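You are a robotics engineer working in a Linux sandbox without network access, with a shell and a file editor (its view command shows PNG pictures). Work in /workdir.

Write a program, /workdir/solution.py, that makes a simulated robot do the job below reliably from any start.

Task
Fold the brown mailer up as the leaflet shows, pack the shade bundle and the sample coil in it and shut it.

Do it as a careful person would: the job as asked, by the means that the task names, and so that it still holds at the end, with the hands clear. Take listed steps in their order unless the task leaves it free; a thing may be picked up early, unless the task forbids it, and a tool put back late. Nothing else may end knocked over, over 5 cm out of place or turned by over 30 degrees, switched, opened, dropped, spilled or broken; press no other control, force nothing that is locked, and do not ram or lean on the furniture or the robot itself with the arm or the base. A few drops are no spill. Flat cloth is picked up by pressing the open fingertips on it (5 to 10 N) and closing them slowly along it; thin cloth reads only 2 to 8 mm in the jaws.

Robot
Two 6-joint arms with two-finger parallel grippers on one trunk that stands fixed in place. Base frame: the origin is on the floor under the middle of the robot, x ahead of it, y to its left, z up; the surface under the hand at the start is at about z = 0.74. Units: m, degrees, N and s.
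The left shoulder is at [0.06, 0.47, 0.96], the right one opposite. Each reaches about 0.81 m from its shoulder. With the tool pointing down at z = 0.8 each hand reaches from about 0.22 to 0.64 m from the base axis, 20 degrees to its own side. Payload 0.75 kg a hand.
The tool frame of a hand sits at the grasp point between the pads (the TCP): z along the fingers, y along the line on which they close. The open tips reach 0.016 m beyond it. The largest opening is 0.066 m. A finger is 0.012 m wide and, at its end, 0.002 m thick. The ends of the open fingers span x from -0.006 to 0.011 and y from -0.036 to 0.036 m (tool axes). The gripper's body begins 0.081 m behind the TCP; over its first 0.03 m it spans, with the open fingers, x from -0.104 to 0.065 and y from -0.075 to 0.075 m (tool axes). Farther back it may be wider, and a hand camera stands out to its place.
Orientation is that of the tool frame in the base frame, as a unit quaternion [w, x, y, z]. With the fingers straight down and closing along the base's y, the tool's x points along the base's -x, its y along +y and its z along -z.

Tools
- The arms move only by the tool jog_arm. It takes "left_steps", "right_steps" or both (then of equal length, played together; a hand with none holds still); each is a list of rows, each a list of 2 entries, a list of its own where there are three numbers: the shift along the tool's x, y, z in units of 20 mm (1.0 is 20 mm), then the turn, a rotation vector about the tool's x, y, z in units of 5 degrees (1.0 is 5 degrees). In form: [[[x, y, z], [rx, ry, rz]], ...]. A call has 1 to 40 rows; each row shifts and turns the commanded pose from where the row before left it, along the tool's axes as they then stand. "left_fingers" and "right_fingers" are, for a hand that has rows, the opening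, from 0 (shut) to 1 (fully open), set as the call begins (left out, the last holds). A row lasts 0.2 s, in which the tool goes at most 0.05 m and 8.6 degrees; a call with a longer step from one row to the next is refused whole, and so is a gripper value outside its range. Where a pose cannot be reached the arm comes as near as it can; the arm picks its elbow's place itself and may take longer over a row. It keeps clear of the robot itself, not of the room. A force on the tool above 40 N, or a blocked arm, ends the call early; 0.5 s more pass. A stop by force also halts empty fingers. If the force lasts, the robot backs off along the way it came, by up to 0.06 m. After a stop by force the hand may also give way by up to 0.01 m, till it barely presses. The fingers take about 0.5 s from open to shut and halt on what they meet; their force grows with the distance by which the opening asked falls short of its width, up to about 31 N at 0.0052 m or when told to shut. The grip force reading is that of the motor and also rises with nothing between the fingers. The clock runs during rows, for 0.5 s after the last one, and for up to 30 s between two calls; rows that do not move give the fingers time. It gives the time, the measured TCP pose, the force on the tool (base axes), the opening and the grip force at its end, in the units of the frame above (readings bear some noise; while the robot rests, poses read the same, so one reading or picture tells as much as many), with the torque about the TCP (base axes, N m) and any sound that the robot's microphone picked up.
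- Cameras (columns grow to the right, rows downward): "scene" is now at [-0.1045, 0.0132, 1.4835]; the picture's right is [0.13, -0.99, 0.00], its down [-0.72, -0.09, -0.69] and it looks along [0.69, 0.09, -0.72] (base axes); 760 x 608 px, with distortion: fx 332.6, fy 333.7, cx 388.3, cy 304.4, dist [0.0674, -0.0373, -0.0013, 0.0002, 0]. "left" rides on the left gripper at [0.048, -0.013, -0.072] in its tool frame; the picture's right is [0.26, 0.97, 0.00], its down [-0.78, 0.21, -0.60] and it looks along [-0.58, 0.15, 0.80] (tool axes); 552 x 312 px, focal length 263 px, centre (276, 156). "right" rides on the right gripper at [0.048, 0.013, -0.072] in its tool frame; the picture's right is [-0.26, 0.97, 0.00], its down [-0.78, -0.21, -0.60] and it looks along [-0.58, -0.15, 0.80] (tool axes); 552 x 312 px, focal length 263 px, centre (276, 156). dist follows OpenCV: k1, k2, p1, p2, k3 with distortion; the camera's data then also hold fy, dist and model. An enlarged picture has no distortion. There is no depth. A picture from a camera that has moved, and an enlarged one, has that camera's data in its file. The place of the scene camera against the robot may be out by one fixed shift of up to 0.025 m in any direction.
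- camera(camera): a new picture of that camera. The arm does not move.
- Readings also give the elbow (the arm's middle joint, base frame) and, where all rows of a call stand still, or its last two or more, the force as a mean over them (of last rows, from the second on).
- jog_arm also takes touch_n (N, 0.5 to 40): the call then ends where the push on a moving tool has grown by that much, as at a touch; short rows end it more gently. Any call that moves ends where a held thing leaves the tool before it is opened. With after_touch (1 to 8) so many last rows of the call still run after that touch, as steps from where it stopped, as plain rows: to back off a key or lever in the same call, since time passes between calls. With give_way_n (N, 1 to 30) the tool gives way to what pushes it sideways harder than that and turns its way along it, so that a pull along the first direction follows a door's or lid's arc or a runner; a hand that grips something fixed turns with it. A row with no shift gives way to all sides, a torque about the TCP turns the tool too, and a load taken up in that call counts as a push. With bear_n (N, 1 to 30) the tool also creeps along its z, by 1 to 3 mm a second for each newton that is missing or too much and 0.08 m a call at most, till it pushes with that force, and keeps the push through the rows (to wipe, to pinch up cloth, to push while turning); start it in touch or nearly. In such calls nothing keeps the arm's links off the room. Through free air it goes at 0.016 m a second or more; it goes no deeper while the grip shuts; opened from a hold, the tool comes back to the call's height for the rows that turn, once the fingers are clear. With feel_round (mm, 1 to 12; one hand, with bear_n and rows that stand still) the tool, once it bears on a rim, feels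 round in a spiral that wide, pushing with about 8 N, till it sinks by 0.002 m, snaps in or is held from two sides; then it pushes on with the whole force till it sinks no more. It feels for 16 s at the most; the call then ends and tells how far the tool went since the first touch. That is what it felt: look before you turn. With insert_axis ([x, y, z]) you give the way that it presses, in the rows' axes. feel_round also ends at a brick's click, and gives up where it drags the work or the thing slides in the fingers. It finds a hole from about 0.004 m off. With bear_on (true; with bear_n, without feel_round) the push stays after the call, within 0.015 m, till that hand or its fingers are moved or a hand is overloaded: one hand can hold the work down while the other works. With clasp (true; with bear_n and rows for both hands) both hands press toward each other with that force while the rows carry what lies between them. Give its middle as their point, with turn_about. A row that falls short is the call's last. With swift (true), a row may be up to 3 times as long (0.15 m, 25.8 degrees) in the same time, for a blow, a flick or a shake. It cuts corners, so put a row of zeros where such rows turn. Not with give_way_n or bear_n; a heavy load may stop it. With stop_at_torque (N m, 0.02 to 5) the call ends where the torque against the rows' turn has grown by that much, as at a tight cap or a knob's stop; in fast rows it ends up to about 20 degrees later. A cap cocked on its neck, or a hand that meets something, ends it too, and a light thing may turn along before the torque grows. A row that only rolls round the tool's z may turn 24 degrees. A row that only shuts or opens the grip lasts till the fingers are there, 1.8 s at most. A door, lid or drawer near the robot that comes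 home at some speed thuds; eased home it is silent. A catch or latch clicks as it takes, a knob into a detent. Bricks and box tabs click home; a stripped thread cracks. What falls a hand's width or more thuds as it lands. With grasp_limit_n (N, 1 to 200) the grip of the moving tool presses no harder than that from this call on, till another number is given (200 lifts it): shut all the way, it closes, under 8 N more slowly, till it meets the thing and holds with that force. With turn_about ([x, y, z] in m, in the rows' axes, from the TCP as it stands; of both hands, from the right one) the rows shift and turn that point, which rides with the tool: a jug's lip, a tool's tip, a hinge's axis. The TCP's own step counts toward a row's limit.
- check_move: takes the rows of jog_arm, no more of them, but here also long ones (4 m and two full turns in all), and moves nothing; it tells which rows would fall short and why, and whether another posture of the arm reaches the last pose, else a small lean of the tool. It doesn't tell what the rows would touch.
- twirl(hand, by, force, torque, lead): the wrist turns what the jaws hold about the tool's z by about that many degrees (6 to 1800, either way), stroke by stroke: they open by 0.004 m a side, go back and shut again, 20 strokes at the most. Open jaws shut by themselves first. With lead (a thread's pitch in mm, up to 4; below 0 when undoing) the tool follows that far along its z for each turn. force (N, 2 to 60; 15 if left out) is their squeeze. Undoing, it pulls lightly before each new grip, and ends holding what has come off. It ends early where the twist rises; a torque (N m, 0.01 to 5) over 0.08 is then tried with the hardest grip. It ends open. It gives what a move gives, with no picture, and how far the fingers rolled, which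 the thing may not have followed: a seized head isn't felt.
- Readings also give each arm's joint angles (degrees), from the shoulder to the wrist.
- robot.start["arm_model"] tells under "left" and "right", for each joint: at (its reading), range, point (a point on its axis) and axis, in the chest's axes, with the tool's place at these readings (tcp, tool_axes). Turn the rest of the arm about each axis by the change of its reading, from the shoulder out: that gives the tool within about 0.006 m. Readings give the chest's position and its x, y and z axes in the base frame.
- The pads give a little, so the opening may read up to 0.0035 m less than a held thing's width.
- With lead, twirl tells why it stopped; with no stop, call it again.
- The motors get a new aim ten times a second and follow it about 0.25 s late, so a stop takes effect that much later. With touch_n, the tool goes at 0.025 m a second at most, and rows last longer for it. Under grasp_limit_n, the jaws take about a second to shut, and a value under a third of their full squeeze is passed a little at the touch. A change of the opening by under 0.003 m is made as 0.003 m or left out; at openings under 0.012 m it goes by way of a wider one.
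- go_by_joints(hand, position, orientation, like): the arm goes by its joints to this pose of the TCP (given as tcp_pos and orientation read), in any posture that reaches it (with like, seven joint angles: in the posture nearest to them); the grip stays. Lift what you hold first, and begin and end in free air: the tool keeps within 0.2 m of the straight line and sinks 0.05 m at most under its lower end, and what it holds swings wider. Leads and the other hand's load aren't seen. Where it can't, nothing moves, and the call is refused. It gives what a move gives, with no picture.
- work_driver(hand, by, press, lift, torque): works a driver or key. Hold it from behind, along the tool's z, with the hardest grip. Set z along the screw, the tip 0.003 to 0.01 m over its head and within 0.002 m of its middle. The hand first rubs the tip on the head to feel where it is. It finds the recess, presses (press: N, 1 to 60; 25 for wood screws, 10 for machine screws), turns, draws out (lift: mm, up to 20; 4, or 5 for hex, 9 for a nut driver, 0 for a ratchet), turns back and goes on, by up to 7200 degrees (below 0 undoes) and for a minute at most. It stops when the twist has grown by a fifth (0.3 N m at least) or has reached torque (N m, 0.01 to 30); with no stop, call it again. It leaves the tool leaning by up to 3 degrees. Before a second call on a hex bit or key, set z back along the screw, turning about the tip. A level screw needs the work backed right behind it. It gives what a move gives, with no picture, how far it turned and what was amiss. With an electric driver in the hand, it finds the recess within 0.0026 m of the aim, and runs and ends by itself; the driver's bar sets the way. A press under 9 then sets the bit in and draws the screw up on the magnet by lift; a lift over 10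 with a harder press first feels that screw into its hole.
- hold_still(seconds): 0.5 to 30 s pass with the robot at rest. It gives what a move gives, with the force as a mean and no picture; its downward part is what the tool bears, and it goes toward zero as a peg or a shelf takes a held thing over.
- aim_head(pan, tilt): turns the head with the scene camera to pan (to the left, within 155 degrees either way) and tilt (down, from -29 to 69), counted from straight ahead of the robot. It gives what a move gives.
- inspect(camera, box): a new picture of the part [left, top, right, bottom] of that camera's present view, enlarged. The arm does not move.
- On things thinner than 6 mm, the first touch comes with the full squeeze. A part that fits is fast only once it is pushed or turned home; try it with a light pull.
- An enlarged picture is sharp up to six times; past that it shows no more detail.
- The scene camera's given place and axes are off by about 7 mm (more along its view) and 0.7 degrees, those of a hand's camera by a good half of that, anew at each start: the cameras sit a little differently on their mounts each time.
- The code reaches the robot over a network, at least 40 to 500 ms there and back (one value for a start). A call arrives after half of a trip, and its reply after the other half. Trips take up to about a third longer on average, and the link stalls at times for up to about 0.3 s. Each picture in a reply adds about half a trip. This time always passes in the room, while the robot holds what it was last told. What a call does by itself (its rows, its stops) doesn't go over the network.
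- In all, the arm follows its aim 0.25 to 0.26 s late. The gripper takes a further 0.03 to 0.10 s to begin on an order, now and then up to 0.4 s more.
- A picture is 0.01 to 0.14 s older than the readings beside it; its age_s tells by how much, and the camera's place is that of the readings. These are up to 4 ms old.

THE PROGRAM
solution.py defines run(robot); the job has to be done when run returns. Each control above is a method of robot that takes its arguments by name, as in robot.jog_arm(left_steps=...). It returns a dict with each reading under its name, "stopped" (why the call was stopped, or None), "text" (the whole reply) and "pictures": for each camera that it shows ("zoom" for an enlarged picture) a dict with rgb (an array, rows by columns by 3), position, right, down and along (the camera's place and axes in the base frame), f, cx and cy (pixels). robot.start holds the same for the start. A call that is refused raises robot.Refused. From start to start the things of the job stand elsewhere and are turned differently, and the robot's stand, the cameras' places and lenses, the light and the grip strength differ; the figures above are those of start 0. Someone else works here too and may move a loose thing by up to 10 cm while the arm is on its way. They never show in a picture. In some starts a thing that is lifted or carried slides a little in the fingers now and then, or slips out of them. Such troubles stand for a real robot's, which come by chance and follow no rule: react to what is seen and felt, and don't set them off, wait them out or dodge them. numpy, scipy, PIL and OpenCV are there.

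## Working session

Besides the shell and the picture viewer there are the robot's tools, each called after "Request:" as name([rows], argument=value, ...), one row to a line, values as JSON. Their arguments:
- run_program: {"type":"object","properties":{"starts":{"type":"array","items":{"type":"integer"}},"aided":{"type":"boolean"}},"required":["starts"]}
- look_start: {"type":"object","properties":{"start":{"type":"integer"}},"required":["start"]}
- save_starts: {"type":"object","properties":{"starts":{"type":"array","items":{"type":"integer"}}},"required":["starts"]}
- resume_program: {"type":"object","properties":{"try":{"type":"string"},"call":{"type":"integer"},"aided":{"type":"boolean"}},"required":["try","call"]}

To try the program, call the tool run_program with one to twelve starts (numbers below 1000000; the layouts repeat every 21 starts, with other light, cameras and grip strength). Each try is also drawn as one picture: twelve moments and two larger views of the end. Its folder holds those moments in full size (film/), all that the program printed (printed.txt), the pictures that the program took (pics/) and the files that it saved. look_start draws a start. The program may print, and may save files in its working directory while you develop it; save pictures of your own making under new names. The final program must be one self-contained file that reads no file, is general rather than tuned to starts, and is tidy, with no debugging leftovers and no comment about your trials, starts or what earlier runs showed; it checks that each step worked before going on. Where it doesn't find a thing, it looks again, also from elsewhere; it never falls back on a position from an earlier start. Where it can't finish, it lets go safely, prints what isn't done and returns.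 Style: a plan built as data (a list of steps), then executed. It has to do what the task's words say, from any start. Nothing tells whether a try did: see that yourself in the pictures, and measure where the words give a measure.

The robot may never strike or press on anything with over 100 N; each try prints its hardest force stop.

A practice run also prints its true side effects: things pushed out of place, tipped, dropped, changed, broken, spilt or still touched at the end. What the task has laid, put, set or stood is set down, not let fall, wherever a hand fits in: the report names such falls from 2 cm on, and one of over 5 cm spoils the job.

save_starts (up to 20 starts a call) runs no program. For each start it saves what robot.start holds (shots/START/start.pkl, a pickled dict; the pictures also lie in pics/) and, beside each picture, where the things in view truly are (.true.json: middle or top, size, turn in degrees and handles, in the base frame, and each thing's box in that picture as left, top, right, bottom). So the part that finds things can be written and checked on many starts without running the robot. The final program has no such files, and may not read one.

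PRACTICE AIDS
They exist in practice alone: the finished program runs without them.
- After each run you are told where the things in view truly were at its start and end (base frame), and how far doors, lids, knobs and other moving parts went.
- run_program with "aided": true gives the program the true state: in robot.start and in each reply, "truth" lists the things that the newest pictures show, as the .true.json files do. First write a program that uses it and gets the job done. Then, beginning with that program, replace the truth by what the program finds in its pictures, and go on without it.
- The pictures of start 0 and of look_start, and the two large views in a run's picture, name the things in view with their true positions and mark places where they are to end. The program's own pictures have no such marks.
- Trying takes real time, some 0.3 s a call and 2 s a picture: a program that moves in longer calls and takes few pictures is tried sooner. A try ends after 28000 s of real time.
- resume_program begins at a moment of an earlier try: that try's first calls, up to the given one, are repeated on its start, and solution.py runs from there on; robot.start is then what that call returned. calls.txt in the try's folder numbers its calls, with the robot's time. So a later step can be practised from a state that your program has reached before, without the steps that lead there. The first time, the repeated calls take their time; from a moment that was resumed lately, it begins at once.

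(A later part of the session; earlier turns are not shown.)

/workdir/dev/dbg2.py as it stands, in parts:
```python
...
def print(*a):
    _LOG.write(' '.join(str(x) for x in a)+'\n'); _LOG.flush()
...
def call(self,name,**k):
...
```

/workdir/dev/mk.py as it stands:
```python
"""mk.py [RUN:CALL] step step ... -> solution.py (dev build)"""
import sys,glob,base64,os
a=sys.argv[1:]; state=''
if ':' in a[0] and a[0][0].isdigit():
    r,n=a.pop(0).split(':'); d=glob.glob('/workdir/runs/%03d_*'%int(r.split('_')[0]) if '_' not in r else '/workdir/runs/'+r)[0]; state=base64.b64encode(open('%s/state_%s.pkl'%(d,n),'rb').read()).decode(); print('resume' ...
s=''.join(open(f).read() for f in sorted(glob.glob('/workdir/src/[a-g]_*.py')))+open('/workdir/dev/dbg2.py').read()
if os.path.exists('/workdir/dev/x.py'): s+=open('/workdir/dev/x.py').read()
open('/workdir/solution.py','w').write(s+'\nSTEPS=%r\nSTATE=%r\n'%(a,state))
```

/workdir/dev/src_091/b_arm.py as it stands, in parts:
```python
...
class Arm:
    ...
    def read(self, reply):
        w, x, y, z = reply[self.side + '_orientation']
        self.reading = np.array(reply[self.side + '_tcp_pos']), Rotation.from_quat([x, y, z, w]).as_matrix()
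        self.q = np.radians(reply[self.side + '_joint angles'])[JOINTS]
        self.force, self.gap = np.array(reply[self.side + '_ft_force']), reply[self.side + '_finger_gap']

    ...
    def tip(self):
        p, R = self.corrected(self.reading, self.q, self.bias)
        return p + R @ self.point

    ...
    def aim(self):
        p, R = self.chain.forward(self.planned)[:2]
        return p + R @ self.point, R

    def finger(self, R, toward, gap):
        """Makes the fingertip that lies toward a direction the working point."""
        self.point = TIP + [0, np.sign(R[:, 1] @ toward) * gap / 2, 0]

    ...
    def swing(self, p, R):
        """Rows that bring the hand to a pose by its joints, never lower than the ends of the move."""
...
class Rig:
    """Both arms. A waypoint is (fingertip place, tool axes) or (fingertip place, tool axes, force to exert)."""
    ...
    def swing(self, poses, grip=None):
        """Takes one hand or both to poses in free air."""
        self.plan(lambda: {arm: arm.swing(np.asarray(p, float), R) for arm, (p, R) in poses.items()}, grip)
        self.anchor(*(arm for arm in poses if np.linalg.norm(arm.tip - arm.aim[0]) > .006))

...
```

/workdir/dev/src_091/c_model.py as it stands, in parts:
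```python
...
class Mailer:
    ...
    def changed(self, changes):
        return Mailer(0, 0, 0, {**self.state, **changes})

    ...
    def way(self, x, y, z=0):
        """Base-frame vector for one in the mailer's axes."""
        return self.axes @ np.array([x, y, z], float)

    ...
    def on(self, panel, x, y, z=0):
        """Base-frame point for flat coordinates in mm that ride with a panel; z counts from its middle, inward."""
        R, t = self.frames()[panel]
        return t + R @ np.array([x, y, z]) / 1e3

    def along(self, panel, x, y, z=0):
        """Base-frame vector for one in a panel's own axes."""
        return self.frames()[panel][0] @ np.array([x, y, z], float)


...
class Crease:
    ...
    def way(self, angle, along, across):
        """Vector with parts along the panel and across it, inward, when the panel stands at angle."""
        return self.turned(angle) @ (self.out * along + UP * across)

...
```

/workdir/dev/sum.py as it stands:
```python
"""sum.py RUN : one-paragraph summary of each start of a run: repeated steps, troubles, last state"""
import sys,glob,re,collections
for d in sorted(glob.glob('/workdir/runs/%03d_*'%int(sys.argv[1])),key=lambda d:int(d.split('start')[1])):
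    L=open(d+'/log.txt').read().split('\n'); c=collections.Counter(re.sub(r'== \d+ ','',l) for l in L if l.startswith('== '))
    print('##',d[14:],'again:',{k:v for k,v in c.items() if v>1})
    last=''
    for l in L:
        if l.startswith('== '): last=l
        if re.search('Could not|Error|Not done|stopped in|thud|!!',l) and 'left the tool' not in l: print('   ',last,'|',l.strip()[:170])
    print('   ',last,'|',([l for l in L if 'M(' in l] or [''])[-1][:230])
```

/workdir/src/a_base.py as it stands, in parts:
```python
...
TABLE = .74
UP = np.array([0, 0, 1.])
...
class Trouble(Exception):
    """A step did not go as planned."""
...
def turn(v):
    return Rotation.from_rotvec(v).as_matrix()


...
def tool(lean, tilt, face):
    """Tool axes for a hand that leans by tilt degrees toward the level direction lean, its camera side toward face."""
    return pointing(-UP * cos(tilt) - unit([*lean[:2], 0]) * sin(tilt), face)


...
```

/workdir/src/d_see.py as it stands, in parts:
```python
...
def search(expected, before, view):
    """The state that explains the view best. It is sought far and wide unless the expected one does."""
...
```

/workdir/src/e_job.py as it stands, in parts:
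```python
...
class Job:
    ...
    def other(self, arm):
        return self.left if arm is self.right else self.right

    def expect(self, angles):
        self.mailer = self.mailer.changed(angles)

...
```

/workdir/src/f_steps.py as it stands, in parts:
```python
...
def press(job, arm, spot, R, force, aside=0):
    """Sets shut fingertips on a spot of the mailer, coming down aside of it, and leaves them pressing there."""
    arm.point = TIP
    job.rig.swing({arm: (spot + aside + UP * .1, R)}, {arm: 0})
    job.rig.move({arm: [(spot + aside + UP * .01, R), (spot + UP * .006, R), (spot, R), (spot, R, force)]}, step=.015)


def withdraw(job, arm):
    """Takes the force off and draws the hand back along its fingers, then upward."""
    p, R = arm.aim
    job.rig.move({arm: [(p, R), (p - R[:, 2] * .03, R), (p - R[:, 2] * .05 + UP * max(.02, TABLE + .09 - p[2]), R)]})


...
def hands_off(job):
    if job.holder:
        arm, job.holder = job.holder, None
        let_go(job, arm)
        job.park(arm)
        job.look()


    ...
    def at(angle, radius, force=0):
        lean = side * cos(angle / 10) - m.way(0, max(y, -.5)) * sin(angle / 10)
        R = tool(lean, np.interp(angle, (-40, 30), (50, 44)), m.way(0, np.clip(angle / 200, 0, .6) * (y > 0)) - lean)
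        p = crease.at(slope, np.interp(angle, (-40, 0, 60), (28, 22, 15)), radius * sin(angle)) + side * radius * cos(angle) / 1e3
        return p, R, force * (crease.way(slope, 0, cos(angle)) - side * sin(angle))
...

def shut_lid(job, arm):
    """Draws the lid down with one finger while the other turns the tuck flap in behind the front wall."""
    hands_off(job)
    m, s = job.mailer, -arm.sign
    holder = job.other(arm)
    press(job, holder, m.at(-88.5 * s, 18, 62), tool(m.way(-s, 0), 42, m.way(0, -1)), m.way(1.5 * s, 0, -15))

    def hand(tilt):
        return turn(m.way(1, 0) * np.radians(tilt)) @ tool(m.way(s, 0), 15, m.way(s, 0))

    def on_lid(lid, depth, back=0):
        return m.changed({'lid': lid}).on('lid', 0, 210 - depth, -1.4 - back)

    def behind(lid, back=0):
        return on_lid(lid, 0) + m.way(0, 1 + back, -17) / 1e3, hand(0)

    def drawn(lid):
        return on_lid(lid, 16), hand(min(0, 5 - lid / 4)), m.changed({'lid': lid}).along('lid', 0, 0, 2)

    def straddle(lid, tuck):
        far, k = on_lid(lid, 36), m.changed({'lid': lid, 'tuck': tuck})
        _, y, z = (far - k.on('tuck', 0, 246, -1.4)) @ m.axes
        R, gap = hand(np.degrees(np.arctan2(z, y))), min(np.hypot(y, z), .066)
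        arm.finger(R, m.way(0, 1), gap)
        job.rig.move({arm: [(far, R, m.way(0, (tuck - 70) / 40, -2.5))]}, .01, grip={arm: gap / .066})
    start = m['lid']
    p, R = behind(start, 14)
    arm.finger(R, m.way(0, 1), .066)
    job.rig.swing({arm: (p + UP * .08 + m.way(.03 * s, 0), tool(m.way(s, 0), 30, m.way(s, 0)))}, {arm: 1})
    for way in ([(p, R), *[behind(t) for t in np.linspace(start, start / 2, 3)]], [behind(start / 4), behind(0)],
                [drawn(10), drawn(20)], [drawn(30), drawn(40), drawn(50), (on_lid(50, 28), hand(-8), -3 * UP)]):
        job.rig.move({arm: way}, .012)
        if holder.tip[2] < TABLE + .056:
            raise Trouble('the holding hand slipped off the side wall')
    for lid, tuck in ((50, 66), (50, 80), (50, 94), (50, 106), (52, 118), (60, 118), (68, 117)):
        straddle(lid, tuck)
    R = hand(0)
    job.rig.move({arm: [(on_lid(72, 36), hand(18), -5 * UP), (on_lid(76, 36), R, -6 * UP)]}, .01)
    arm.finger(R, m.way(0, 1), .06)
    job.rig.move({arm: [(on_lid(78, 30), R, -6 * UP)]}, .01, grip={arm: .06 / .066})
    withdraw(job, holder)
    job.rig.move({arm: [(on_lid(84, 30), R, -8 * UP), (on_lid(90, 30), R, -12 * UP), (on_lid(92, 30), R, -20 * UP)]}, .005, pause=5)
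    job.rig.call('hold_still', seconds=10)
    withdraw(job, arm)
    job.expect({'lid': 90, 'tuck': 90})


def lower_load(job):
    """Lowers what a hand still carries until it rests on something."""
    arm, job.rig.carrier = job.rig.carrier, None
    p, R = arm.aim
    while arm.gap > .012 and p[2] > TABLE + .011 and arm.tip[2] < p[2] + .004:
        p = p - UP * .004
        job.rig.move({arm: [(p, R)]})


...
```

```bash
cd /workdir; python3 dev/sum.py 098 | cut -c1-260; sed -n '/shut the lid/,$p' runs/098_start102/log.txt | cut -c1-200 | sed 's/Lfe.*Lw/Lw/; s/Rfe.*Rt/Rt/' | head -70
```

```text
## 098_start102 again: {'move the bundle out of the way': 2, 'move the coil out of the way': 2, 'lay the blank crosswise': 2, 'shut the lid': 2}
    == 417 shut the lid | [439] look 0.81 e(0.3 0.2 0.2)  M(327,32,-90.0) F=89 B=91 Lid=91 T=88 Lfe=89 Lbe=90 Lo=90 Lt=88 Li=92 Lw=100 Rfe=89 Rbe=90 Ro=90 Rt=90 Ri=89 Rw=99
## 098_start105 again: {'move the bundle out of the way': 2, 'move the coil out of the way': 2, 'lay the blank crosswise': 2}
    == 385 shut the lid | [411] look 0.77 e(2.1 1.1 0.1)  M(357,-0,-89.9) F=89 B=91 Lid=91 T=88 Lfe=89 Lbe=90 Lo=90 Lt=88 Li=91 Lw=99 Rfe=89 Rbe=90 Ro=90 Rt=89 Ri=90 Rw=99
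## 098_start207 again: {'move the bundle out of the way': 2, 'move the coil out of the way': 2, 'lay the blank crosswise': 2}
    == 383 shut the lid | [409] look 0.78 e(0.8 0.6 0.2)  M(359,-1,-89.6) F=89 B=91 Lid=91 T=88 Lfe=89 Lbe=90 Lo=90 Lt=88 Li=91 Lw=100 Rfe=89 Rbe=90 Ro=90 Rt=88 Ri=91 Rw=100
## 098_start208 again: {'move the bundle out of the way': 2, 'move the coil out of the way': 2, 'lay the blank crosswise': 2}
    == 386 shut the lid | [412] look 0.78 e(1.0 0.1 0.3)  M(358,-1,-88.5) F=89 B=91 Lid=91 T=88 Lfe=89 Lbe=90 Lo=90 Lt=88 Li=91 Lw=100 Rfe=89 Rbe=90 Ro=90 Rt=88 Ri=91 Rw=101
## 098_start217 again: {'move the bundle out of the way': 2, 'lay the blank crosswise': 3}
    == 375 shut the lid | [401] look 0.79 e(0.1 2.5 0.4)  M(359,-0,-90.6) F=89 B=91 Lid=92 T=88 Lfe=89 Lbe=90 Lo=90 Lt=88 Li=91 Lw=100 Rfe=89 Rbe=90 Ro=90 Rt=90 Ri=89 Rw=100
## 098_start221 again: {'move the bundle out of the way': 2, 'move the coil out of the way': 2, 'lay the blank crosswise': 3}
    == 385 shut the lid | [411] look 0.79 e(-0.2 1.8 0.1)  M(349,-1,-88.7) F=89 B=91 Lid=91 T=88 Lfe=89 Lbe=90 Lo=90 Lt=88 Li=91 Lw=99 Rfe=89 Rbe=90 Ro=90 Rt=91 Ri=89 Rw=99
## 098_start228 again: {'move the bundle out of the way': 2, 'move the coil out of the way': 2, 'lay the blank crosswise': 2}
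    == 382 shut the lid | [408] look 0.74 e(1.3 0.7 -0.0)  M(361,-1,-91.6) F=89 B=91 Lid=91 T=88 Lfe=89 Lbe=90 Lo=90 Lt=88 Li=92 Lw=99 Rfe=89 Rbe=90 Ro=90 Rt=90 Ri=90 Rw=99
## 098_start239 again: {'move the bundle out of the way': 2, 'move the coil out of the way': 2, 'lay the blank crosswise': 3}
    == 378 shut the lid | [404] look 0.80 e(1.0 1.4 -0.1)  M(356,-1,-87.9) F=89 B=91 Lid=91 T=88 Lfe=89 Lbe=90 Lo=90 Lt=88 Li=91 Lw=101 Rfe=89 Rbe=90 Ro=90 Rt=92 Ri=87 Rw=100
## 098_start246 again: {'lay the blank crosswise': 2, 'pack the coil': 2}
    == 374 shut the lid | [400] look 0.83 e(0.3 1.5 0.3)  M(356,-1,-89.5) F=89 B=91 Lid=91 T=88 Lfe=89 Lbe=90 Lo=90 Lt=91 Li=88 Lw=100 Rfe=89 Rbe=90 Ro=90 Rt=89 Ri=90 Rw=100
## 098_start264 again: {'move the coil out of the way': 2, 'lay the blank crosswise': 2, 'pack the coil': 2}
    == 301 pack the coil | Could not pack the coil: the coil is not between the fingers
    == 387 shut the lid | [413] look 0.81 e(-0.1 0.9 -0.4)  M(356,1,-87.5) F=89 B=91 Lid=91 T=88 Lfe=89 Lbe=90 Lo=90 Lt=88 Li=92 Lw=100 Rfe=89 Rbe=90 Ro=90 Rt=88 Ri=91 Rw=100
## 098_start271 again: {'move the bundle out of the way': 2, 'move the coil out of the way': 2, 'lay the blank crosswise': 2}
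    == 382 shut the lid | [408] look 0.76 e(2.1 2.0 0.4)  M(354,0,-90.8) F=89 B=91 Lid=91 T=88 Lfe=89 Lbe=90 Lo=90 Lt=88 Li=91 Lw=99 Rfe=89 Rbe=90 Ro=90 Rt=89 Ri=91 Rw=99
## 098_start290 again: {'move the bundle out of the way': 2, 'lay the blank crosswise': 2, 'pack the coil': 2}
    == 306 pack the coil | Could not pack the coil: the coil is not between the fingers
    == 392 shut the lid | [418] look 0.80 e(-0.4 1.6 -0.4)  M(355,-0,-89.2) F=89 B=91 Lid=91 T=88 Lfe=89 Lbe=90 Lo=90 Lt=88 Li=91 Lw=100 Rfe=89 Rbe=90 Ro=90 Rt=89 Ri=90 Rw=100
== 388 shut the lid
~[389] r [ 40 -51 38] e[ 1 -2 0] F[ 0 0 -3] M(361,-3,-90.3) F=89 B=89 Lid=-45 T=62 Lw=101 Rt=88 Ri=91 Rw=100
~[390] r [ 68 -52 132] e[ 2 -3 0] F[ 0 -1 -3] M(361,-3,-90.3) F=89 B=89 Lid=-45 T=62 Lw=101 Rt=88 Ri=91 Rw=100
~[391] r [329 -29 232] e[2 0 2] F[-2 4 0] M(361,-3,-90.3) F=89 B=89 Lid=-45 T=62 Lw=101 Rt=88 Ri=91 Rw=100
[392] look 0.84 e(-0.5 0.2 0.3)  M(361,-3,-90.3) F=89 B=89 Lid=-45 T=62 Lw=101 Rt=88 Ri=91 Rw=100 bundle coil
~[393] r [ 89 15 161] e[ 1 -4 -1] F[ 4 -4 0] M(361,-3,-90.3) F=89 B=89 Lid=-45 T=62 Lw=101 Rt=88 Ri=91 Rw=100
~[394] r [88 15 62] e[ 1 -4 0] F[-1 2 12] M(361,-3,-90.3) F=89 B=89 Lid=-45 T=62 Lw=101 Rt=88 Ri=91 Rw=100
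~[395] l [-32 137 190] e[-1 0 -3] F[-5 -7 -1] r [89 15 62] e[ 1 -4 0] F[ 0 2 12] M(361,-3,-90.3) F=89 B=89 Lid=-45 T=62 Lw=101 Rt=88 Ri=91 Rw=100
~[396] l [ -3 95 134] e[-2 4 -1] F[8 8 0] r [89 15 62] e[ 1 -4 0] F[ 0 1 12] M(361,-3,-90.3) F=89 B=90 Lid=-27 T=62 Lw=101 Rt=88 Ri=91 Rw=100
~[397] l [ -3 58 142] e[-2 5 -1] F[7 7 0] r [89 15 62] e[ 1 -4 0] F[-1 1 12] M(361,-3,-90.3) F=89 B=91 Lid=-6 T=62 Lw=100 Rt=88 Ri=91 Rw=100
~[398] l [ -1 24 136] e[ 0 1 -3] F[6 6 1] r [89 15 62] e[ 1 -4 0] F[ 0 0 12] M(361,-3,-90.3) F=89 B=91 Lid=18 T=62 Lw=100 Rt=88 Ri=91 Rw=100
~[399] l [ -1 10 128] e[ 0 12 21] F[-14 -7 20] r [89 16 62] e[ 1 -4 0] F[-2 2 11] M(360,-3,-90.3) F=89 B=90 Lid=33 T=56 Lw=100 Rt=88 Ri=91 Rw=100
~[400] l [ 1 14 128] e[ 2 10 26] F[-14 -7 22] r [89 16 62] e[ 1 -3 0] F[ 0 1 12] M(360,-3,-90.3) F=89 B=87 Lid=34 T=63 Lw=100 Rt=89 Ri=91 Rw=100
~[401] l [ 0 18 128] e[ 2 14 26] F[-3 2 15] r [88 15 62] e[ 1 -4 0] F[ 1 1 11] M(360,-4,-89.3) F=89 B=89 Lid=26 T=82 Lw=100 Rt=89 Ri=90 Rw=100
~[402] l [ 0 23 127] e[ 2 18 25] F[-1 4 13] r [88 15 62] e[ 1 -4 0] F[ 0 1 12] M(359,-4,-89.3) F=89 B=91 Lid=20 T=99 Lw=100 Rt=89 Ri=90 Rw=100
~[403] l [ 0 25 124] e[ 1 21 22] F[4 5 9] r [88 15 62] e[ 1 -4 0] F[ 0 1 12] M(359,-4,-89.3) F=89 B=91 Lid=18 T=111 Lw=100 Rt=89 Ri=90 Rw=100
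~[404] l [ -1 20 120] e[ 1 17 20] F[2 3 9] r [88 15 62] e[ 1 -4 0] F[ 1 0 12] M(359,-4,-89.3) F=89 B=91 Lid=22 T=116 Lw=100 Rt=89 Ri=90 Rw=100
~[405] l [ 0 11 112] e[ 1 12 19] F[-4 0 17] r [88 16 62] e[ 1 -3 0] F[ 0 1 11] M(359,-4,-89.3) F=89 B=91 Lid=33 T=116 Lw=100 Rt=89 Ri=90 Rw=100
~[406] l [ 0 6 103] e[ 1 11 18] F[-6 -3 18] r [88 16 62] e[ 1 -3 0] F[-1 1 12] M(359,-4,-89.3) F=89 B=90 Lid=44 T=116 Lw=100 Rt=89 Ri=90 Rw=100
~[407] l [ 1 26 111] e[ 3 35 35] F[-6 3 21] r [88 16 62] e[ 1 -3 0] F[ 0 1 12] M(359,-4,-89.3) F=90 B=91 Lid=18 T=116 Lw=100 Rt=89 Ri=90 Rw=100
~[408] l [-1 29 99] e[ 0 34 23] F[ 7 12 12] r [88 15 62] e[-2 -8 0] F[-1 1 11] M(349,-3,-85.3) F=90 B=91 Lid=25 T=106 Lw=100 Rt=90 Ri=90 Rw=100
~[409] l [-1 36 91] e[ 3 12 16] F[ 2 4 10] r [122 53 126] e[ 2 -1 -1] F[-3 5 -2] M(320,-7,-87.3) F=90 B=91 Lid=23 T=116 Lw=100 Rt=90 Ri=90 Rw=100
~[410] l [-1 35 83] e[ 4 13 25] F[-8 -3 35] M(320,-8,-87.3) F=90 B=91 Lid=30 T=116 Lw=100 Rt=90 Ri=90 Rw=100
  [412] stopped in row 11 (left hand): the held thing left the tool; the commanded pose is now the measured one
~[412] l [ -4 42 127] e[ 2 1 -11] F[3 1 0] M(302,3,-88.3) F=90 B=91 Lid=7 T=69 Lw=100 Rt=90 Ri=90 Rw=99
~[415] l [ -6 40 137] e[ 0 -1 -2] F[ 1 0 -3] M(302,3,-88.3) F=90 B=91 Lid=7 T=69 Lw=100 Rt=90 Ri=90 Rw=99
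~[416] l [-296 -1 230] e[0 1 0] F[1 4 0] r [365 1 229] e[ 2 0 -1] F[-2 4 0] M(330,33,-90.3) F=90 B=91 Lid=-2 T=60 Lw=100 Rt=90 Ri=90 Rw=99
[417] look 0.77 e(0.2 0.6 0.4)  M(330,33,-90.3) F=90 B=91 Lid=-2 T=60 Lw=100 Rt=90 Ri=90 Rw=99 bundle coil
== 417 shut the lid
~[418] r [ 87 19 163] e[-1 -1 1] F[ 3 -4 1] M(330,33,-90.3) F=90 B=90 Lid=-2 T=60 Lw=100 Rt=90 Ri=90 Rw=99
~[419] r [89 18 62] e[ 0 -1 0] F[-1 1 13] M(330,33,-90.3) F=90 B=90 Lid=-2 T=60 Lw=100 Rt=90 Ri=89 Rw=99
~[420] l [-32 71 223] e[-1 1 0] F[-5 -4 -1] r [89 18 62] e[ 0 -2 0] F[-1 0 11] M(330,33,-90.3) F=90 B=90 Lid=-2 T=60 Lw=100 Rt=90 Ri=89 Rw=99
~[421] l [ 0 56 143] e[0 0 0] F[7 6 0] r [89 18 62] e[ 0 -2 0] F[ 1 1 12] M(330,33,-90.3) F=90 B=90 Lid=-2 T=60 Lw=100 Rt=90 Ri=89 Rw=99
~[422] l [ 0 55 143] e[0 0 1] F[6 5 0] r [89 18 62] e[ 0 -2 0] F[ 1 1 12] M(330,33,-90.3) F=90 B=90 Lid=-2 T=60 Lw=100 Rt=90 Ri=89 Rw=99
~[423] l [ 0 23 138] e[ 0 -2 -1] F[ 6 5 -1] r [89 17 62] e[ 0 -2 0] F[ 0 -1 12] M(330,33,-90.3) F=90 B=91 Lid=19 T=60 Lw=100 Rt=90 Ri=89 Rw=99
~[424] l [ 0 -2 109] e[0 0 1] F[-4 -3 4] r [89 17 62] e[ 0 -2 0] F[ 1 0 11] M(330,33,-90.3) F=90 B=91 Lid=47 T=60 Lw=100 Rt=90 Ri=89 Rw=99
~[425] l [ 1 2 104] e[ 0 -2 1] F[-4 -5 3] r [89 17 62] e[ 0 -2 0] F[ 0 0 12] M(330,33,-90.3) F=90 B=91 Lid=48 T=68 Lw=100 Rt=90 Ri=89 Rw=99
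~[426] l [ 0 4 102] e[-1 -1 0] F[5 3 0] r [89 17 62] e[ 0 -2 0] F[ 0 1 12] M(330,33,-90.3) F=90 B=91 Lid=48 T=85 Lw=100 Rt=90 Ri=89 Rw=99
~[427] l [ -1 3 101] e[-1 -2 -1] F[4 3 0] r [89 17 62] e[ 0 -2 0] F[ 1 0 12] M(330,33,-90.3) F=90 B=91 Lid=51 T=96 Lw=100 Rt=90 Ri=89 Rw=99
~[428] l [ -1 2 101] e[-1 -3 -2] F[4 2 2] r [89 17 62] e[ 0 -2 0] F[ 0 0 11] M(330,33,-90.3) F=90 B=91 Lid=53 T=106 Lw=100 Rt=90 Ri=89 Rw=99
~[429] l [ 0 -2 100] e[ 0 -5 -1] F[5 0 2] r [89 18 62] e[ 0 -2 0] F[ 0 1 11] M(330,33,-90.3) F=90 B=90 Lid=55 T=116 Lw=100 Rt=91 Ri=89 Rw=99
~[430] l [ 0 -5 94] e[ 0 -4 1] F[ 0 -3 5] r [89 18 62] e[ 0 -2 0] F[ 1 0 12] M(330,33,-90.3) F=90 B=90 Lid=61 T=116 Lw=100 Rt=91 Ri=89 Rw=99
~[431] l [ 1 -9 86] e[ 0 -3 0] F[ 1 -2 4] r [89 18 62] e[ 0 -2 0] F[ 0 2 12] M(330,33,-90.3) F=90 B=90 Lid=69 T=116 Lw=100 Rt=91 Ri=89 Rw=99
~[432] l [ 1 -12 77] e[ 1 -3 0] F[-3 -2 4] r [89 18 62] e[ 0 -2 0] F[ 0 1 12] M(330,33,-90.3) F=90 B=91 Lid=76 T=101 Lw=100 Rt=91 Ri=89 Rw=99
~[433] l [ -5 -10 73] e[-5 5 -4] F[5 4 1] r [89 17 62] e[ 0 -2 0] F[ 0 1 12] M(330,33,-90.3) F=90 B=91 Lid=80 T=99 Lw=100 Rt=91 Ri=89 Rw=99
~[434] l [ -5 -12 72] e[-5 4 -4] F[4 5 0] r [121 19 126] e[-1 0 -1] F[-3 4 -3] M(330,33,-90.3) F=90 B=91 Lid=80 T=98 Lw=100 Rt=91 Ri=89 Rw=99
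~[435] l [ -6 -13 60] e[-6 1 1] F[-2 2 20] M(327,33,-90.3) F=89 B=91 Lid=91 T=88 Lw=100 Rt=91 Ri=89 Rw=99
~[437] l [-15 -16 140] e[-1 -2 1] F[ 0 -1 -4] M(327,32,-90.3) F=89 B=91 Lid=91 T=88 Lw=100 Rt=90 Ri=89 Rw=99
~[438] l [-297 2 231] e[ 1 -1 1] F[2 3 1] r [362 2 229] e[ 0 -1 -1] F[-2 4 1] M(327,32,-90.0) F=89 B=91 Lid=91 T=88 Lw=100 Rt=90 Ri=89 Rw=99
[439] look 0.81 e(0.3 0.2 0.2)  M(327,32,-90.0) F=89 B=91 Lid=91 T=88 Lw=100 Rt=90 Ri=89 Rw=99
The mailer is folded, packed and shut.
```

```bash
cd /workdir; cat > dev/lids.py <<'EOF'
import sys,glob,re,numpy as np
for pat in sys.argv[1:]:
  for d in sorted(glob.glob('/workdir/runs/%s_*/log.txt'%pat)):
    t=open(d).read()
    if 'shut the lid' not in t: continue
    o=[]; worst=0
    for l in t[t.index('shut the lid'):].split('\n'):
        m=re.search(r'\] l \[([^\]]*)\] e\[([^\]]*)\]',l); lid=re.search(r'Lid=(-?\d+)',l); T=re.search(r' T=(\d+)',l)
        if m and T:
            p=np.array(m.group(1).split(),float); e=np.array(m.group(2).split(),float)
            if abs(p[0])<9: o.append('%2.0f@%s/%s'%(99.7-np.hypot(p[1]-51.5,p[2]-60.2),lid.group(1) if lid else 0,T.group(1))); worst=max(worst,np.linalg.norm(e))
    print(d.split('/')[-2],' '.join(o[:5]),'|',' '.join(o[10:13]),'worst %.0f'%worst)
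EOF
python3 dev/lids.py 089 091 098
```

```text
089_start22 15@-27/61 16@-3/61 15@21/61 26@49/61 33@49/64 | 31@68/113 33@77/100 34@81/98 worst 7
089_start23 18@-25/63 18@-5/63 17@21/63 28@49/63 35@50/67 | 33@68/115 34@78/100 36@80/98 worst 8
089_start24 14@-26/61 17@-4/61 16@20/61 26@51/61 35@50/64 | 34@68/115 33@77/100 37@79/99 worst 7
089_start25 14@-26/62 16@-5/62 18@20/62 28@49/62 37@48/72 | 34@69/116 34@76/101 35@82/97 worst 8
089_start26 16@-24/62 17@-5/62 18@19/62 28@48/62 34@48/69 | 34@71/115 34@78/100 34@82/97 worst 9
089_start27 13@-25/61 15@-3/61 16@21/61 28@50/61 36@51/66 | 34@70/115 36@78/100 36@81/98 worst 8
089_start29 14@-25/62 16@-4/62 16@18/62 29@48/62 34@46/70 | 35@68/116 34@76/101 38@79/99 worst 8
091_start30 15@-25/61 16@-3/61 16@20/61 28@51/61 37@50/70 | 32@72/112 33@78/99 32@82/97 worst 8
091_start31 13@-24/60 15@-5/60 16@19/60 27@48/60 35@47/70 | 30@68/110 33@76/101 34@80/98 worst 7
091_start32 12@-24/61 15@-5/61 15@18/61 25@50/61 34@50/64 | 35@67/116 35@76/101 38@80/98 worst 8
091_start33 12@-26/62 15@-4/62 15@23/62 26@51/62 36@52/65 | 33@69/112 34@77/100 35@80/98 worst 6
091_start34 12@-25/63 14@-7/63 17@18/63 29@48/63 35@48/66 | 35@67/116 36@75/101 39@79/99 worst 7
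091_start35 13@-24/61 15@-5/61 16@20/61 28@47/61 34@46/67 | 35@66/116 35@75/102 38@79/99 worst 8
091_start36 14@-26/63 16@-4/63 18@20/63 29@50/63 36@50/68 | 35@69/116 34@78/100 37@82/97 worst 9
091_start37 12@-25/63 15@-4/63 16@20/63 29@48/63 35@48/68 | 34@68/115 35@77/100 38@79/99 worst 7
091_start38 12@-26/62 14@-5/62 16@18/62 28@47/62 37@48/70 | 33@69/112 34@76/101 35@80/98 worst 7
091_start39 13@-27/61 16@-6/61 17@20/61 28@48/61 37@47/72 | 30@70/110 33@77/100 34@81/98 worst 7
091_start40 16@-25/61 17@-3/61 16@21/61 24@49/61 31@48/64 | 32@68/115 32@76/101 33@81/97 worst 7
091_start42 13@-26/60 14@-6/60 18@17/60 28@48/60 36@49/68 | 32@70/111 35@76/100 34@80/98 worst 8
098_start102 14@-27/62 18@-6/62 19@18/62 20@33/56 22@34/63 | 37@44/116 43@18/116 55@25/106 worst 50
098_start105 13@-27/62 15@-7/62 17@17/62 29@47/62 36@48/70 | 35@68/116 34@76/101 38@79/99 worst 9
098_start207 14@-26/62 16@-5/62 18@19/62 28@49/62 36@49/71 | 35@70/116 34@78/99 35@82/97 worst 9
098_start208 13@-27/62 16@-7/62 17@17/62 27@46/62 33@47/70 | 32@68/116 32@77/100 34@80/98 worst 8
098_start217 14@-26/62 16@-6/62 16@18/62 29@50/62 38@50/70 | 34@70/116 34@78/100 34@82/97 worst 7
098_start221 13@-23/61 15@-4/61 14@19/61 27@47/61 33@47/67 | 34@67/116 35@74/102 38@78/100 worst 8
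098_start228 12@-28/61 16@-7/61 17@18/61 27@50/61 36@48/73 | 33@72/111 32@79/99 34@82/96 worst 9
098_start239 13@-24/62 14@-4/62 16@19/62 25@48/62 34@47/68 | 31@66/114 32@75/102 36@78/100 worst 7
098_start246 12@-25/61 15@-5/61 18@18/61 29@46/61 37@47/72 | 35@68/116 36@76/101 38@81/98 worst 9
098_start264 13@-25/61 15@-5/61 16@19/61 29@48/61 37@47/71 | 33@70/116 34@78/100 36@80/98 worst 8
098_start271 13@-27/63 17@-6/63 17@19/63 28@48/63 34@47/68 | 35@69/116 35@77/100 37@81/98 worst 9
098_start290 12@-26/63 16@-5/63 17@19/63 28@48/63 36@48/67 | 34@69/116 35@76/101 37@80/98 worst 8
```

```bash
cd /workdir; sed -n '/pack the bundle/,/fold the tuck/p' runs/098_start246/log.txt | cut -c1-200 | sed 's/ F=.*Ri=[0-9]*//'; for s in 264 290; do sed -n '/pack the coil/,/Could not/p' runs/098_start$s/log.txt | cut -c1-200 | sed 's/ F=.*Ri=[0-9]*//' | head -12; done
```

```text
== 267 pack the bundle
~[268] r [ 38 -53 36] e[ 2 0 -2] F[ 1 0 -3] M(362,-5,-89.5) Rw=1
~[269] r [ 65 -53 128] e[ 1 0 -4] F[ 0 -1 -3] M(362,-5,-89.4) Rw=1
~[270] r [326 -35 229] e[ 1 0 -1] F[-2 5 0] M(362,-5,-89.5) Rw=1
[271] look 0.89 e(0.0 0.9 0.3)  M(362,-5,-89.5) Rw=1
~[272] l [-485 -29 231] e[ 1 -2 1] F[0 4 0] r [474 -37 229] e[ 0 -1 -1] F[1 5 0] M(362,-5,-89.5) Rw=1
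   see bundle (array([ 561.2, -275.4]), 157, False) [ 560. -280.  -24.]
~[274] r [260 167 106] e[ 0 -2 -1] F[ 4 -7 0] M(362,-5,-89.4) Rw=1
   see bundle (array([ 564.4, -279.7]), 157, True) [ 560. -280.  -24.]
~[276] r [279 197 4] e[ 3 -3 -3] F[ 2 -5 2] M(362,-5,-89.4) Rw=1
~[277] r [280 199 3] e[ 3 -1 -4] F[ 1 -2 3] M(362,-5,-89.4) Rw=1
~[278] r [280 198 14] e[ 3 -1 -5] F[ 0 3 -4] M(362,-5,-89.4) Rw=1
~[279] r [261 -19 22] e[ 1 -1 0] F[-1 4 -2] M(362,-5,-89.4) Rw=1
~[280] r [ 2 -1 73] e[ 2 -2 -2] F[ 8 -5 -1] M(362,-5,-89.5) Rw=1
~[281] r [ 1 2 18] e[1 0 0] F[-1 1 1] M(362,-5,-89.5) Rw=1
~[282] r [0 2 9] e[ 0 0 -1] F[0 0 4] M(362,-5,-89.5) Rw=1
~[283] r [4 1 4] e[ 3 -2 -6] F[ 1 -1 1] M(361,-5,-89.5) Rw=1
~[284] r [200 -38 150] e[-1 -1 0] F[-5 3 -1] M(360,-5,-89.4) Rw=1
~[285] l [-335 -29 229] e[ 0 -3 -1] F[-2 -4 -1] r [324 -34 231] e[-1 -1 1] F[-2 4 0] M(360,-5,-89.5) Rw=1
[286] look 0.89 e(-0.1 1.7 0.2)  M(360,-5,-89.5) Rw=1 bundle
== 286 pack the coil
~[287] l [-484 -28 231] e[ 1 -3 1] F[0 4 0] r [474 -35 229] e[ 0 -1 -1] F[-1 4 0] M(360,-5,-89.5) Rw=1
   see coil (array([511.1, 279.3]), 32, True) [507. 280.  57.]
~[289] l [-284 122 106] e[ 0 -2 -1] F[-3 -5 0] M(360,-5,-89.4) Rw=1
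   see coil (array([513.9, 282.5]), 15, True) [507. 280.  57.]
~[291] l [-286 155 8] e[ 0 -3 1] F[1 0 2] M(360,-5,-89.4) Rw=1
~[292] l [-288 154 6] e[-2 -4 -1] F[1 0 3] M(360,-5,-89.4) Rw=1
~[293] l [-289 152 16] e[-3 -5 -3] F[ 1 0 -2] M(360,-5,-89.4) Rw=1
  [294] stopped in row 13 (left hand): the held thing left the tool; the commanded pose is now the measured one
~[294] l [-258 -7 21] e[ 2 12 -1] F[-1 -2 0] M(360,-5,-89.4) Rw=1
Could not pack the coil: a move was stopped: stopped in row 13 (left hand): the held thing left the tool; the commanded pose is now the measured one
~[295] l [-257 -6 21] e[1 2 4] F[-2 -3 2] M(360,-5,-89.4) Rw=1
~[296] l [-257 -5 20] e[1 2 3] F[-3 -2 2] M(360,-5,-89.4) Rw=1
~[297] l [-256 -8 146] e[2 2 6] F[ 0 1 -3] M(360,-5,-89.4) Rw=1
~[300] l [-335 -26 229] e[ 1 0 -1] F[2 2 0] r [326 -34 230] e[ 2 -1 0] F[ 3 -4 -3] M(360,-5,-89.5) Rw=1
[301] look 0.88 e(-0.1 1.8 0.2)  M(360,-5,-89.5) Rw=1 bundle
== 301 pack the coil
~[302] l [-485 -25 231] e[1 1 1] F[0 4 0] r [475 -34 229] e[ 1 1 -1] F[0 5 0] M(360,-5,-89.5) Rw=1
   see coil (array([383.7, 251.9]), 21, True) [378. 251. 126.]
~[304] l [-257 -3 107] e[0 0 0] F[-2 -1 1] M(360,-5,-89.4) Rw=1
   see coil (array([385.8, 254. ]), 172, True) [378. 251. 126.]
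~[306] l [-259 28 6] e[ 0 -1 -1] F[1 0 2] M(360,-5,-89.4) Rw=1
~[307] l [-260 28 6] e[-1 -1 -1] F[1 1 6] M(360,-5,-89.4) Rw=1
~[308] l [-260 28 18] e[-1 -1 -1] F[ 2 3 -3] M(360,-5,-89.4) Rw=1
~[309] l [-261 -18 21] e[-1 0 -1] F[ 3 4 -2] M(360,-5,-89.4) Rw=1
~[310] l [ 0 1 75] e[ 0 -2 0] F[-7 -5 1] M(360,-5,-89.5) Rw=1
~[311] l [ 1 2 35] e[ 1 -1 1] F[2 2 2] M(360,-5,-89.5) Rw=1
~[312] l [-1 2 28] e[-1 -1 1] F[-5 -4 6] M(360,-5,-89.5) Rw=1
~[313] l [-2 1 23] e[-2 -1 -4] F[-2 -2 2] M(360,-5,-89.5) Rw=1
~[314] l [-199 -39 150] e[1 0 0] F[ 3 3 -1] M(360,-5,-89.4) Rw=1
~[315] l [-335 -28 229] e[ 1 1 -1] F[2 4 1] r [324 -31 229] e[-1 0 -1] F[ 4 -4 -1] M(360,-5,-89.8) Rw=1
[316] look 0.87 e(-0.0 1.5 0.5)  M(360,-5,-89.8) Rw=1 bundle coil
== 316 fold the tuck flap
== 301 pack the coil
~[302] l [-482 -26 230] e[1 1 0] F[0 5 1] r [475 -32 231] e[-1 1 1] F[1 4 0] M(360,-4,-89.7)
   see coil (array([506.3, 307.8]), 25, True) [512. 312.  19.]
~[304] l [-311 117 106] e[ 0 -1 -1] F[-3 -6 0] M(360,-4,-89.7)
   see coil (array([511., 310.]), 18, True) [512. 312.  19.]
~[306] l [-315 150 5] e[-2 -3 -2] F[ 0 -3 2] M(360,-4,-89.7)
~[307] l [-316 150 4] e[-3 -2 -3] F[-1 -1 1] M(360,-4,-89.7)
~[308] l [-316 149 16] e[-3 -3 -3] F[ 0 -2 -3] M(360,-4,-89.7)
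Could not pack the coil: the coil is not between the fingers
== 314 pack the coil
~[315] l [-484 -27 231] e[0 1 1] F[0 4 1] r [475 -32 230] e[-1 1 0] F[1 5 2] M(360,-4,-89.7)
   see coil (array([485.8, 382.9]), 33, True) [488. 387.  20.]
== 306 pack the coil
~[307] l [-486 -17 231] e[-2 0 1] F[0 5 1] r [475 -39 231] e[-1 -1 1] F[0 4 1] M(358,-3,-88.8) Rw=1
   see coil (array([515.7, 318.6]), 22, True) [516. 324.   1.]
~[309] l [-320 135 107] e[-1 0 0] F[-2 -4 0] M(358,-3,-88.8) Rw=1
   see coil (array([521. , 320.8]), 17, True) [516. 324.   1.]
~[311] l [-322 169 6] e[-2 -1 -1] F[ 0 -1 1] M(358,-3,-88.8) Rw=1
~[312] l [-324 167 5] e[-3 -3 -2] F[-2 -3 2] M(358,-3,-88.8) Rw=1
~[313] l [-324 168 19] e[-4 -2 0] F[ 0 -1 -2] M(358,-3,-88.8) Rw=1
Could not pack the coil: the coil is not between the fingers
== 319 pack the coil
~[320] l [-481 -18 230] e[3 3 0] F[0 4 0] r [474 -34 230] e[-2 1 0] F[0 4 1] M(358,-3,-89.2) Rw=1
   see coil (array([593.4, 356. ]), 109, False) [595. 362.   6.]
```

```bash
cd /workdir; python3 - <<'EOF'
p='src/f_steps.py'; s=open(p).read()
a=s.index('def shut_lid(job, arm):'); b=s.index('def lower_load(job):')
s=s[:a]+'''def shut_lid(job, arm):
    """Draws the lid down with one finger while the other turns the tuck flap in behind the front wall."""
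    hands_off(job)
    m, s, holder = job.mailer, -arm.sign, job.other(arm)

    def hand(tilt):
        return turn(m.way(1, 0) * np.radians(tilt)) @ tool(m.way(s, 0), 15, m.way(s, 0))

    def on_lid(lid, depth, off=0):
        return m.changed({'lid': lid}).on('lid', 0, 210 - depth, -1.4 - off)

    def drawn(lid, off=0):
        if lid < 5:
            return on_lid(lid, 0) + m.way(0, 1 + off, lid / 10 - 13) / 1e3, hand(0)
        return on_lid(lid, 12, off), hand(np.clip(5 - lid / 4, -8, 0)), m.changed({'lid': lid}).along('lid', 0, 0, 2)

    def lead(way, gap=.066):
        job.rig.move({arm: way}, .011, grip={arm: gap / .066})
        if holder.tip[2] < TABLE + .056:
            raise Trouble('the holding hand slipped off the side wall')
        if np.linalg.norm(arm.tip - arm.aim[0]) > .016:
            raise Trouble('the lid is stuck')

    def straddle(lid, tuck):
        far = on_lid(lid, 36)
        _, y, z = (far - m.changed({'lid': lid, 'tuck': tuck}).on('tuck', 0, 246, -1.4)) @ m.axes
        R, gap = hand(np.degrees(np.arctan2(z, y))), min(np.hypot(y, z), .066)
        arm.finger(R, m.way(0, 1), gap)
        lead([(far, R, m.way(0, (tuck - 70) / 40, -2.5))], gap)

    press(job, holder, m.at(-88.5 * s, 18, 62), tool(m.way(-s, 0), 42, m.way(0, -1)), m.way(1.5 * s, 0, -15))
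    p, R = drawn(m['lid'], 14)[:2]
    arm.finger(R, m.way(0, 1), .066)
    job.rig.swing({arm: (p + UP * .08 + m.way(.03 * s, 0), tool(m.way(s, 0), 30, m.way(s, 0)))}, {arm: 1})
    lead([(p, R), drawn(m['lid'])])
    for angles in ((-35, -22), (-10, 0), (10, 20), (30, 40, 50)):
        if angles[-1] > m['lid']:
            lead([drawn(max(t, m['lid'])) for t in angles])
    lead([(on_lid(52, 28), hand(-8), -3 * UP)])
    for lid, tuck in ((50, 66), (50, 80), (50, 94), (50, 106), (52, 118), (60, 118), (68, 117)):
        straddle(lid, tuck)
    R = hand(0)
    lead([(on_lid(72, 36), hand(18), -5 * UP), (on_lid(76, 36), R, -6 * UP)], arm.opening * .066)
    arm.finger(R, m.way(0, 1), .06)
    lead([(on_lid(78, 30), R, -6 * UP)], .06)
    withdraw(job, holder)
    job.rig.move({arm: [(on_lid(lid, 30), R, -force * UP) for lid, force in ((84, 8), (90, 12), (92, 20))]}, .005, pause=5)
    job.rig.call('hold_still', seconds=10)
    withdraw(job, arm)
    job.expect({'lid': 90, 'tuck': 90})


'''+s[b:]
open(p,'w').write(s)
EOF
cat > dev/x.py <<'EOF'
_mv=Rig.move
ABORT=[9,14,16]
def move(self,ways,step=.02,grip=None,pause=0):
    _mv(self,ways,step,grip,pause)
    if getattr(self.job,'goal','')=='shut the lid' and step==.011 and ABORT and self.true['lid']>-99:
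        t=self.true
        cond=[t['lid']>45 and t['tuck']>100,t['lid']>65 and t['tuck']>105,t['lid']>78][3-len(ABORT)]
        if cond: ABORT.pop(0); raise Trouble('test abort')
Rig.move=move
EOF
python3 dev/mk.py 098_start102:388 plan
```

```text
resume runs/098_start102 388
```

Request:
resume_program(try="runs/098_start102", call=388, aided=true)

```text
start 102: the program ran to its end; ended at 1086 s after 40 calls; force stops 0; side effects: none; picture: runs/099_start102/film.png
truly, at the start (base frame, m): brown mailer middle [0.365, -0.017, 0.741], turned 138.0 degrees; shade bundle middle [0.504, -0.343, 0.748], turned 154.0 degrees; brown mailer inside top [0.363, -0.02, 0.743], turned 138.0 degrees; sample coil middle [0.425, 0.289, 0.749], turned 170.0 degrees; brown mailer left back ear middle [0.396, -0.151, 0.741], turned to 0.0 degrees (shut 90.0, open 0.0); brown mailer left lid wing middle [0.335, -0.206, 0.741], turned to 0.0 degrees (shut 90.0, open 0.0); brown mailer right front ear middle [0.335, 0.117, 0.741], turned to -0.0 degrees (shut 90.0, open 0.0); brown mailer front wall middle [0.419, 0.043, 0.741], turned to 0.0 degrees (shut 90.0, open 0.0); brown mailer left outer wall middle [0.457, -0.099, 0.741], turned to -0.0 degrees (shut 90.0, open 0.0); brown mailer back wall middle [0.311, -0.077, 0.741], turned to -0.0 degrees (shut 90.0, open 0.0); brown mailer lid middle [0.258, -0.137, 0.741], turned to -0.0 degrees (shut 90.0, open 0.0); brown mailer left wall top middle [0.481, -0.121, 0.741], turned to -0.0 degrees (shut 90.0, open 0.0); brown mailer left inner wall middle [0.505, -0.142, 0.741], turned to -0.0 degrees (shut 90.0, open 0.0); brown mailer right outer wall middle [0.274, 0.065, 0.741], turned to -0.0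 degrees (shut 90.0, open 0.0); brown mailer right wall top middle [0.249, 0.087, 0.741], turned to -0.0 degrees (shut 90.0, open 0.0); brown mailer tuck flap middle [0.208, -0.193, 0.741], turned to -0.0 degrees (shut 90.0, open 0.0)
truly, at the end (base frame, m): brown mailer middle [0.357, -0.006, 0.741], turned -89.0 degrees; shade bundle middle [0.357, -0.012, 0.751], turned 91.0 degrees; brown mailer inside top [0.361, -0.006, 0.743], turned -89.0 degrees; sample coil middle [0.359, -0.003, 0.769], turned -99.0 degrees; brown mailer right lid wing middle [0.373, -0.084, 0.842], turned to 99.7 degrees (shut 90.0, open 0.0); brown mailer right wall top middle [0.358, -0.096, 0.8], turned to 91.6 degrees (shut 90.0, open 0.0); brown mailer left lid wing middle [0.371, 0.072, 0.842], turned to 100.3 degrees (shut 90.0, open 0.0); brown mailer left wall top middle [0.356, 0.084, 0.801], turned to 88.1 degrees (shut 90.0, open 0.0); brown mailer right outer wall middle [0.358, -0.1, 0.771], turned to 89.5 degrees (shut 90.0, open 0.0); brown mailer right front ear middle [0.329, -0.097, 0.77], turned to 89.4 degrees (shut 90.0, open 0.0); brown mailer right inner wall middle [0.358, -0.092, 0.772], turned to 87.7 degrees (shut 90.0, open 0.0); brown mailer left outer wall middle [0.356, 0.087, 0.771], turned to 89.5 degrees (shut 90.0, open 0.0); brown mailer left front ear middle [0.326, 0.084, 0.77], turned to 89.4 degrees (shut 90.0, open 0.0); brown mailer left inner wall middle [0.356, 0.08, 0.772], turned to 91.2 degrees (shut 90.0, open 0.0); brown mailer tuck flap middle [0.352, -0.006, 0.898], turned to 68.0 degrees (shut 90.0, open 0.0); brown mailer lid middle [0.393, -0.006, 0.848], turned to 16.4 degrees (shut 90.0, open 0.0)
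truly, parts that move: brown mailer left back ear turns from 90 (shut) to 0 (open) degrees: 0 at the start, -70.6 to 164.8 on the way, 89.5 at the end; brown mailer left lid wing turns from 90 (shut) to 0 (open) degrees: 0 at the start, -2.1 to 172 on the way, 100.3 at the end; brown mailer right front ear turns from 90 (shut) to 0 (open) degrees: -0 at the start, -15.6 to 154.8 on the way, 89.4 at the end; brown mailer front wall turns from 90 (shut) to 0 (open) degrees: 0 at the start, 0 to 142.1 on the way, 89.4 at the end; brown mailer left outer wall turns from 90 (shut) to 0 (open) degrees: -0 at the start, -0 to 90.5 on the way, 89.5 at the end; brown mailer back wall turns from 90 (shut) to 0 (open) degrees: -0 at the start, -0.5 to 158.6 on the way, 90.9 at the end; brown mailer lid turns from 90 (shut) to 0 (open) degrees: -0 at the start, -75.7 to 54.8 on the way, 16.4 at the end; brown mailer left wall top turns from 90 (shut) to 0 (open) degrees: -0 at the start, -0 to 98.4 on the way, 88.1 at the end
```

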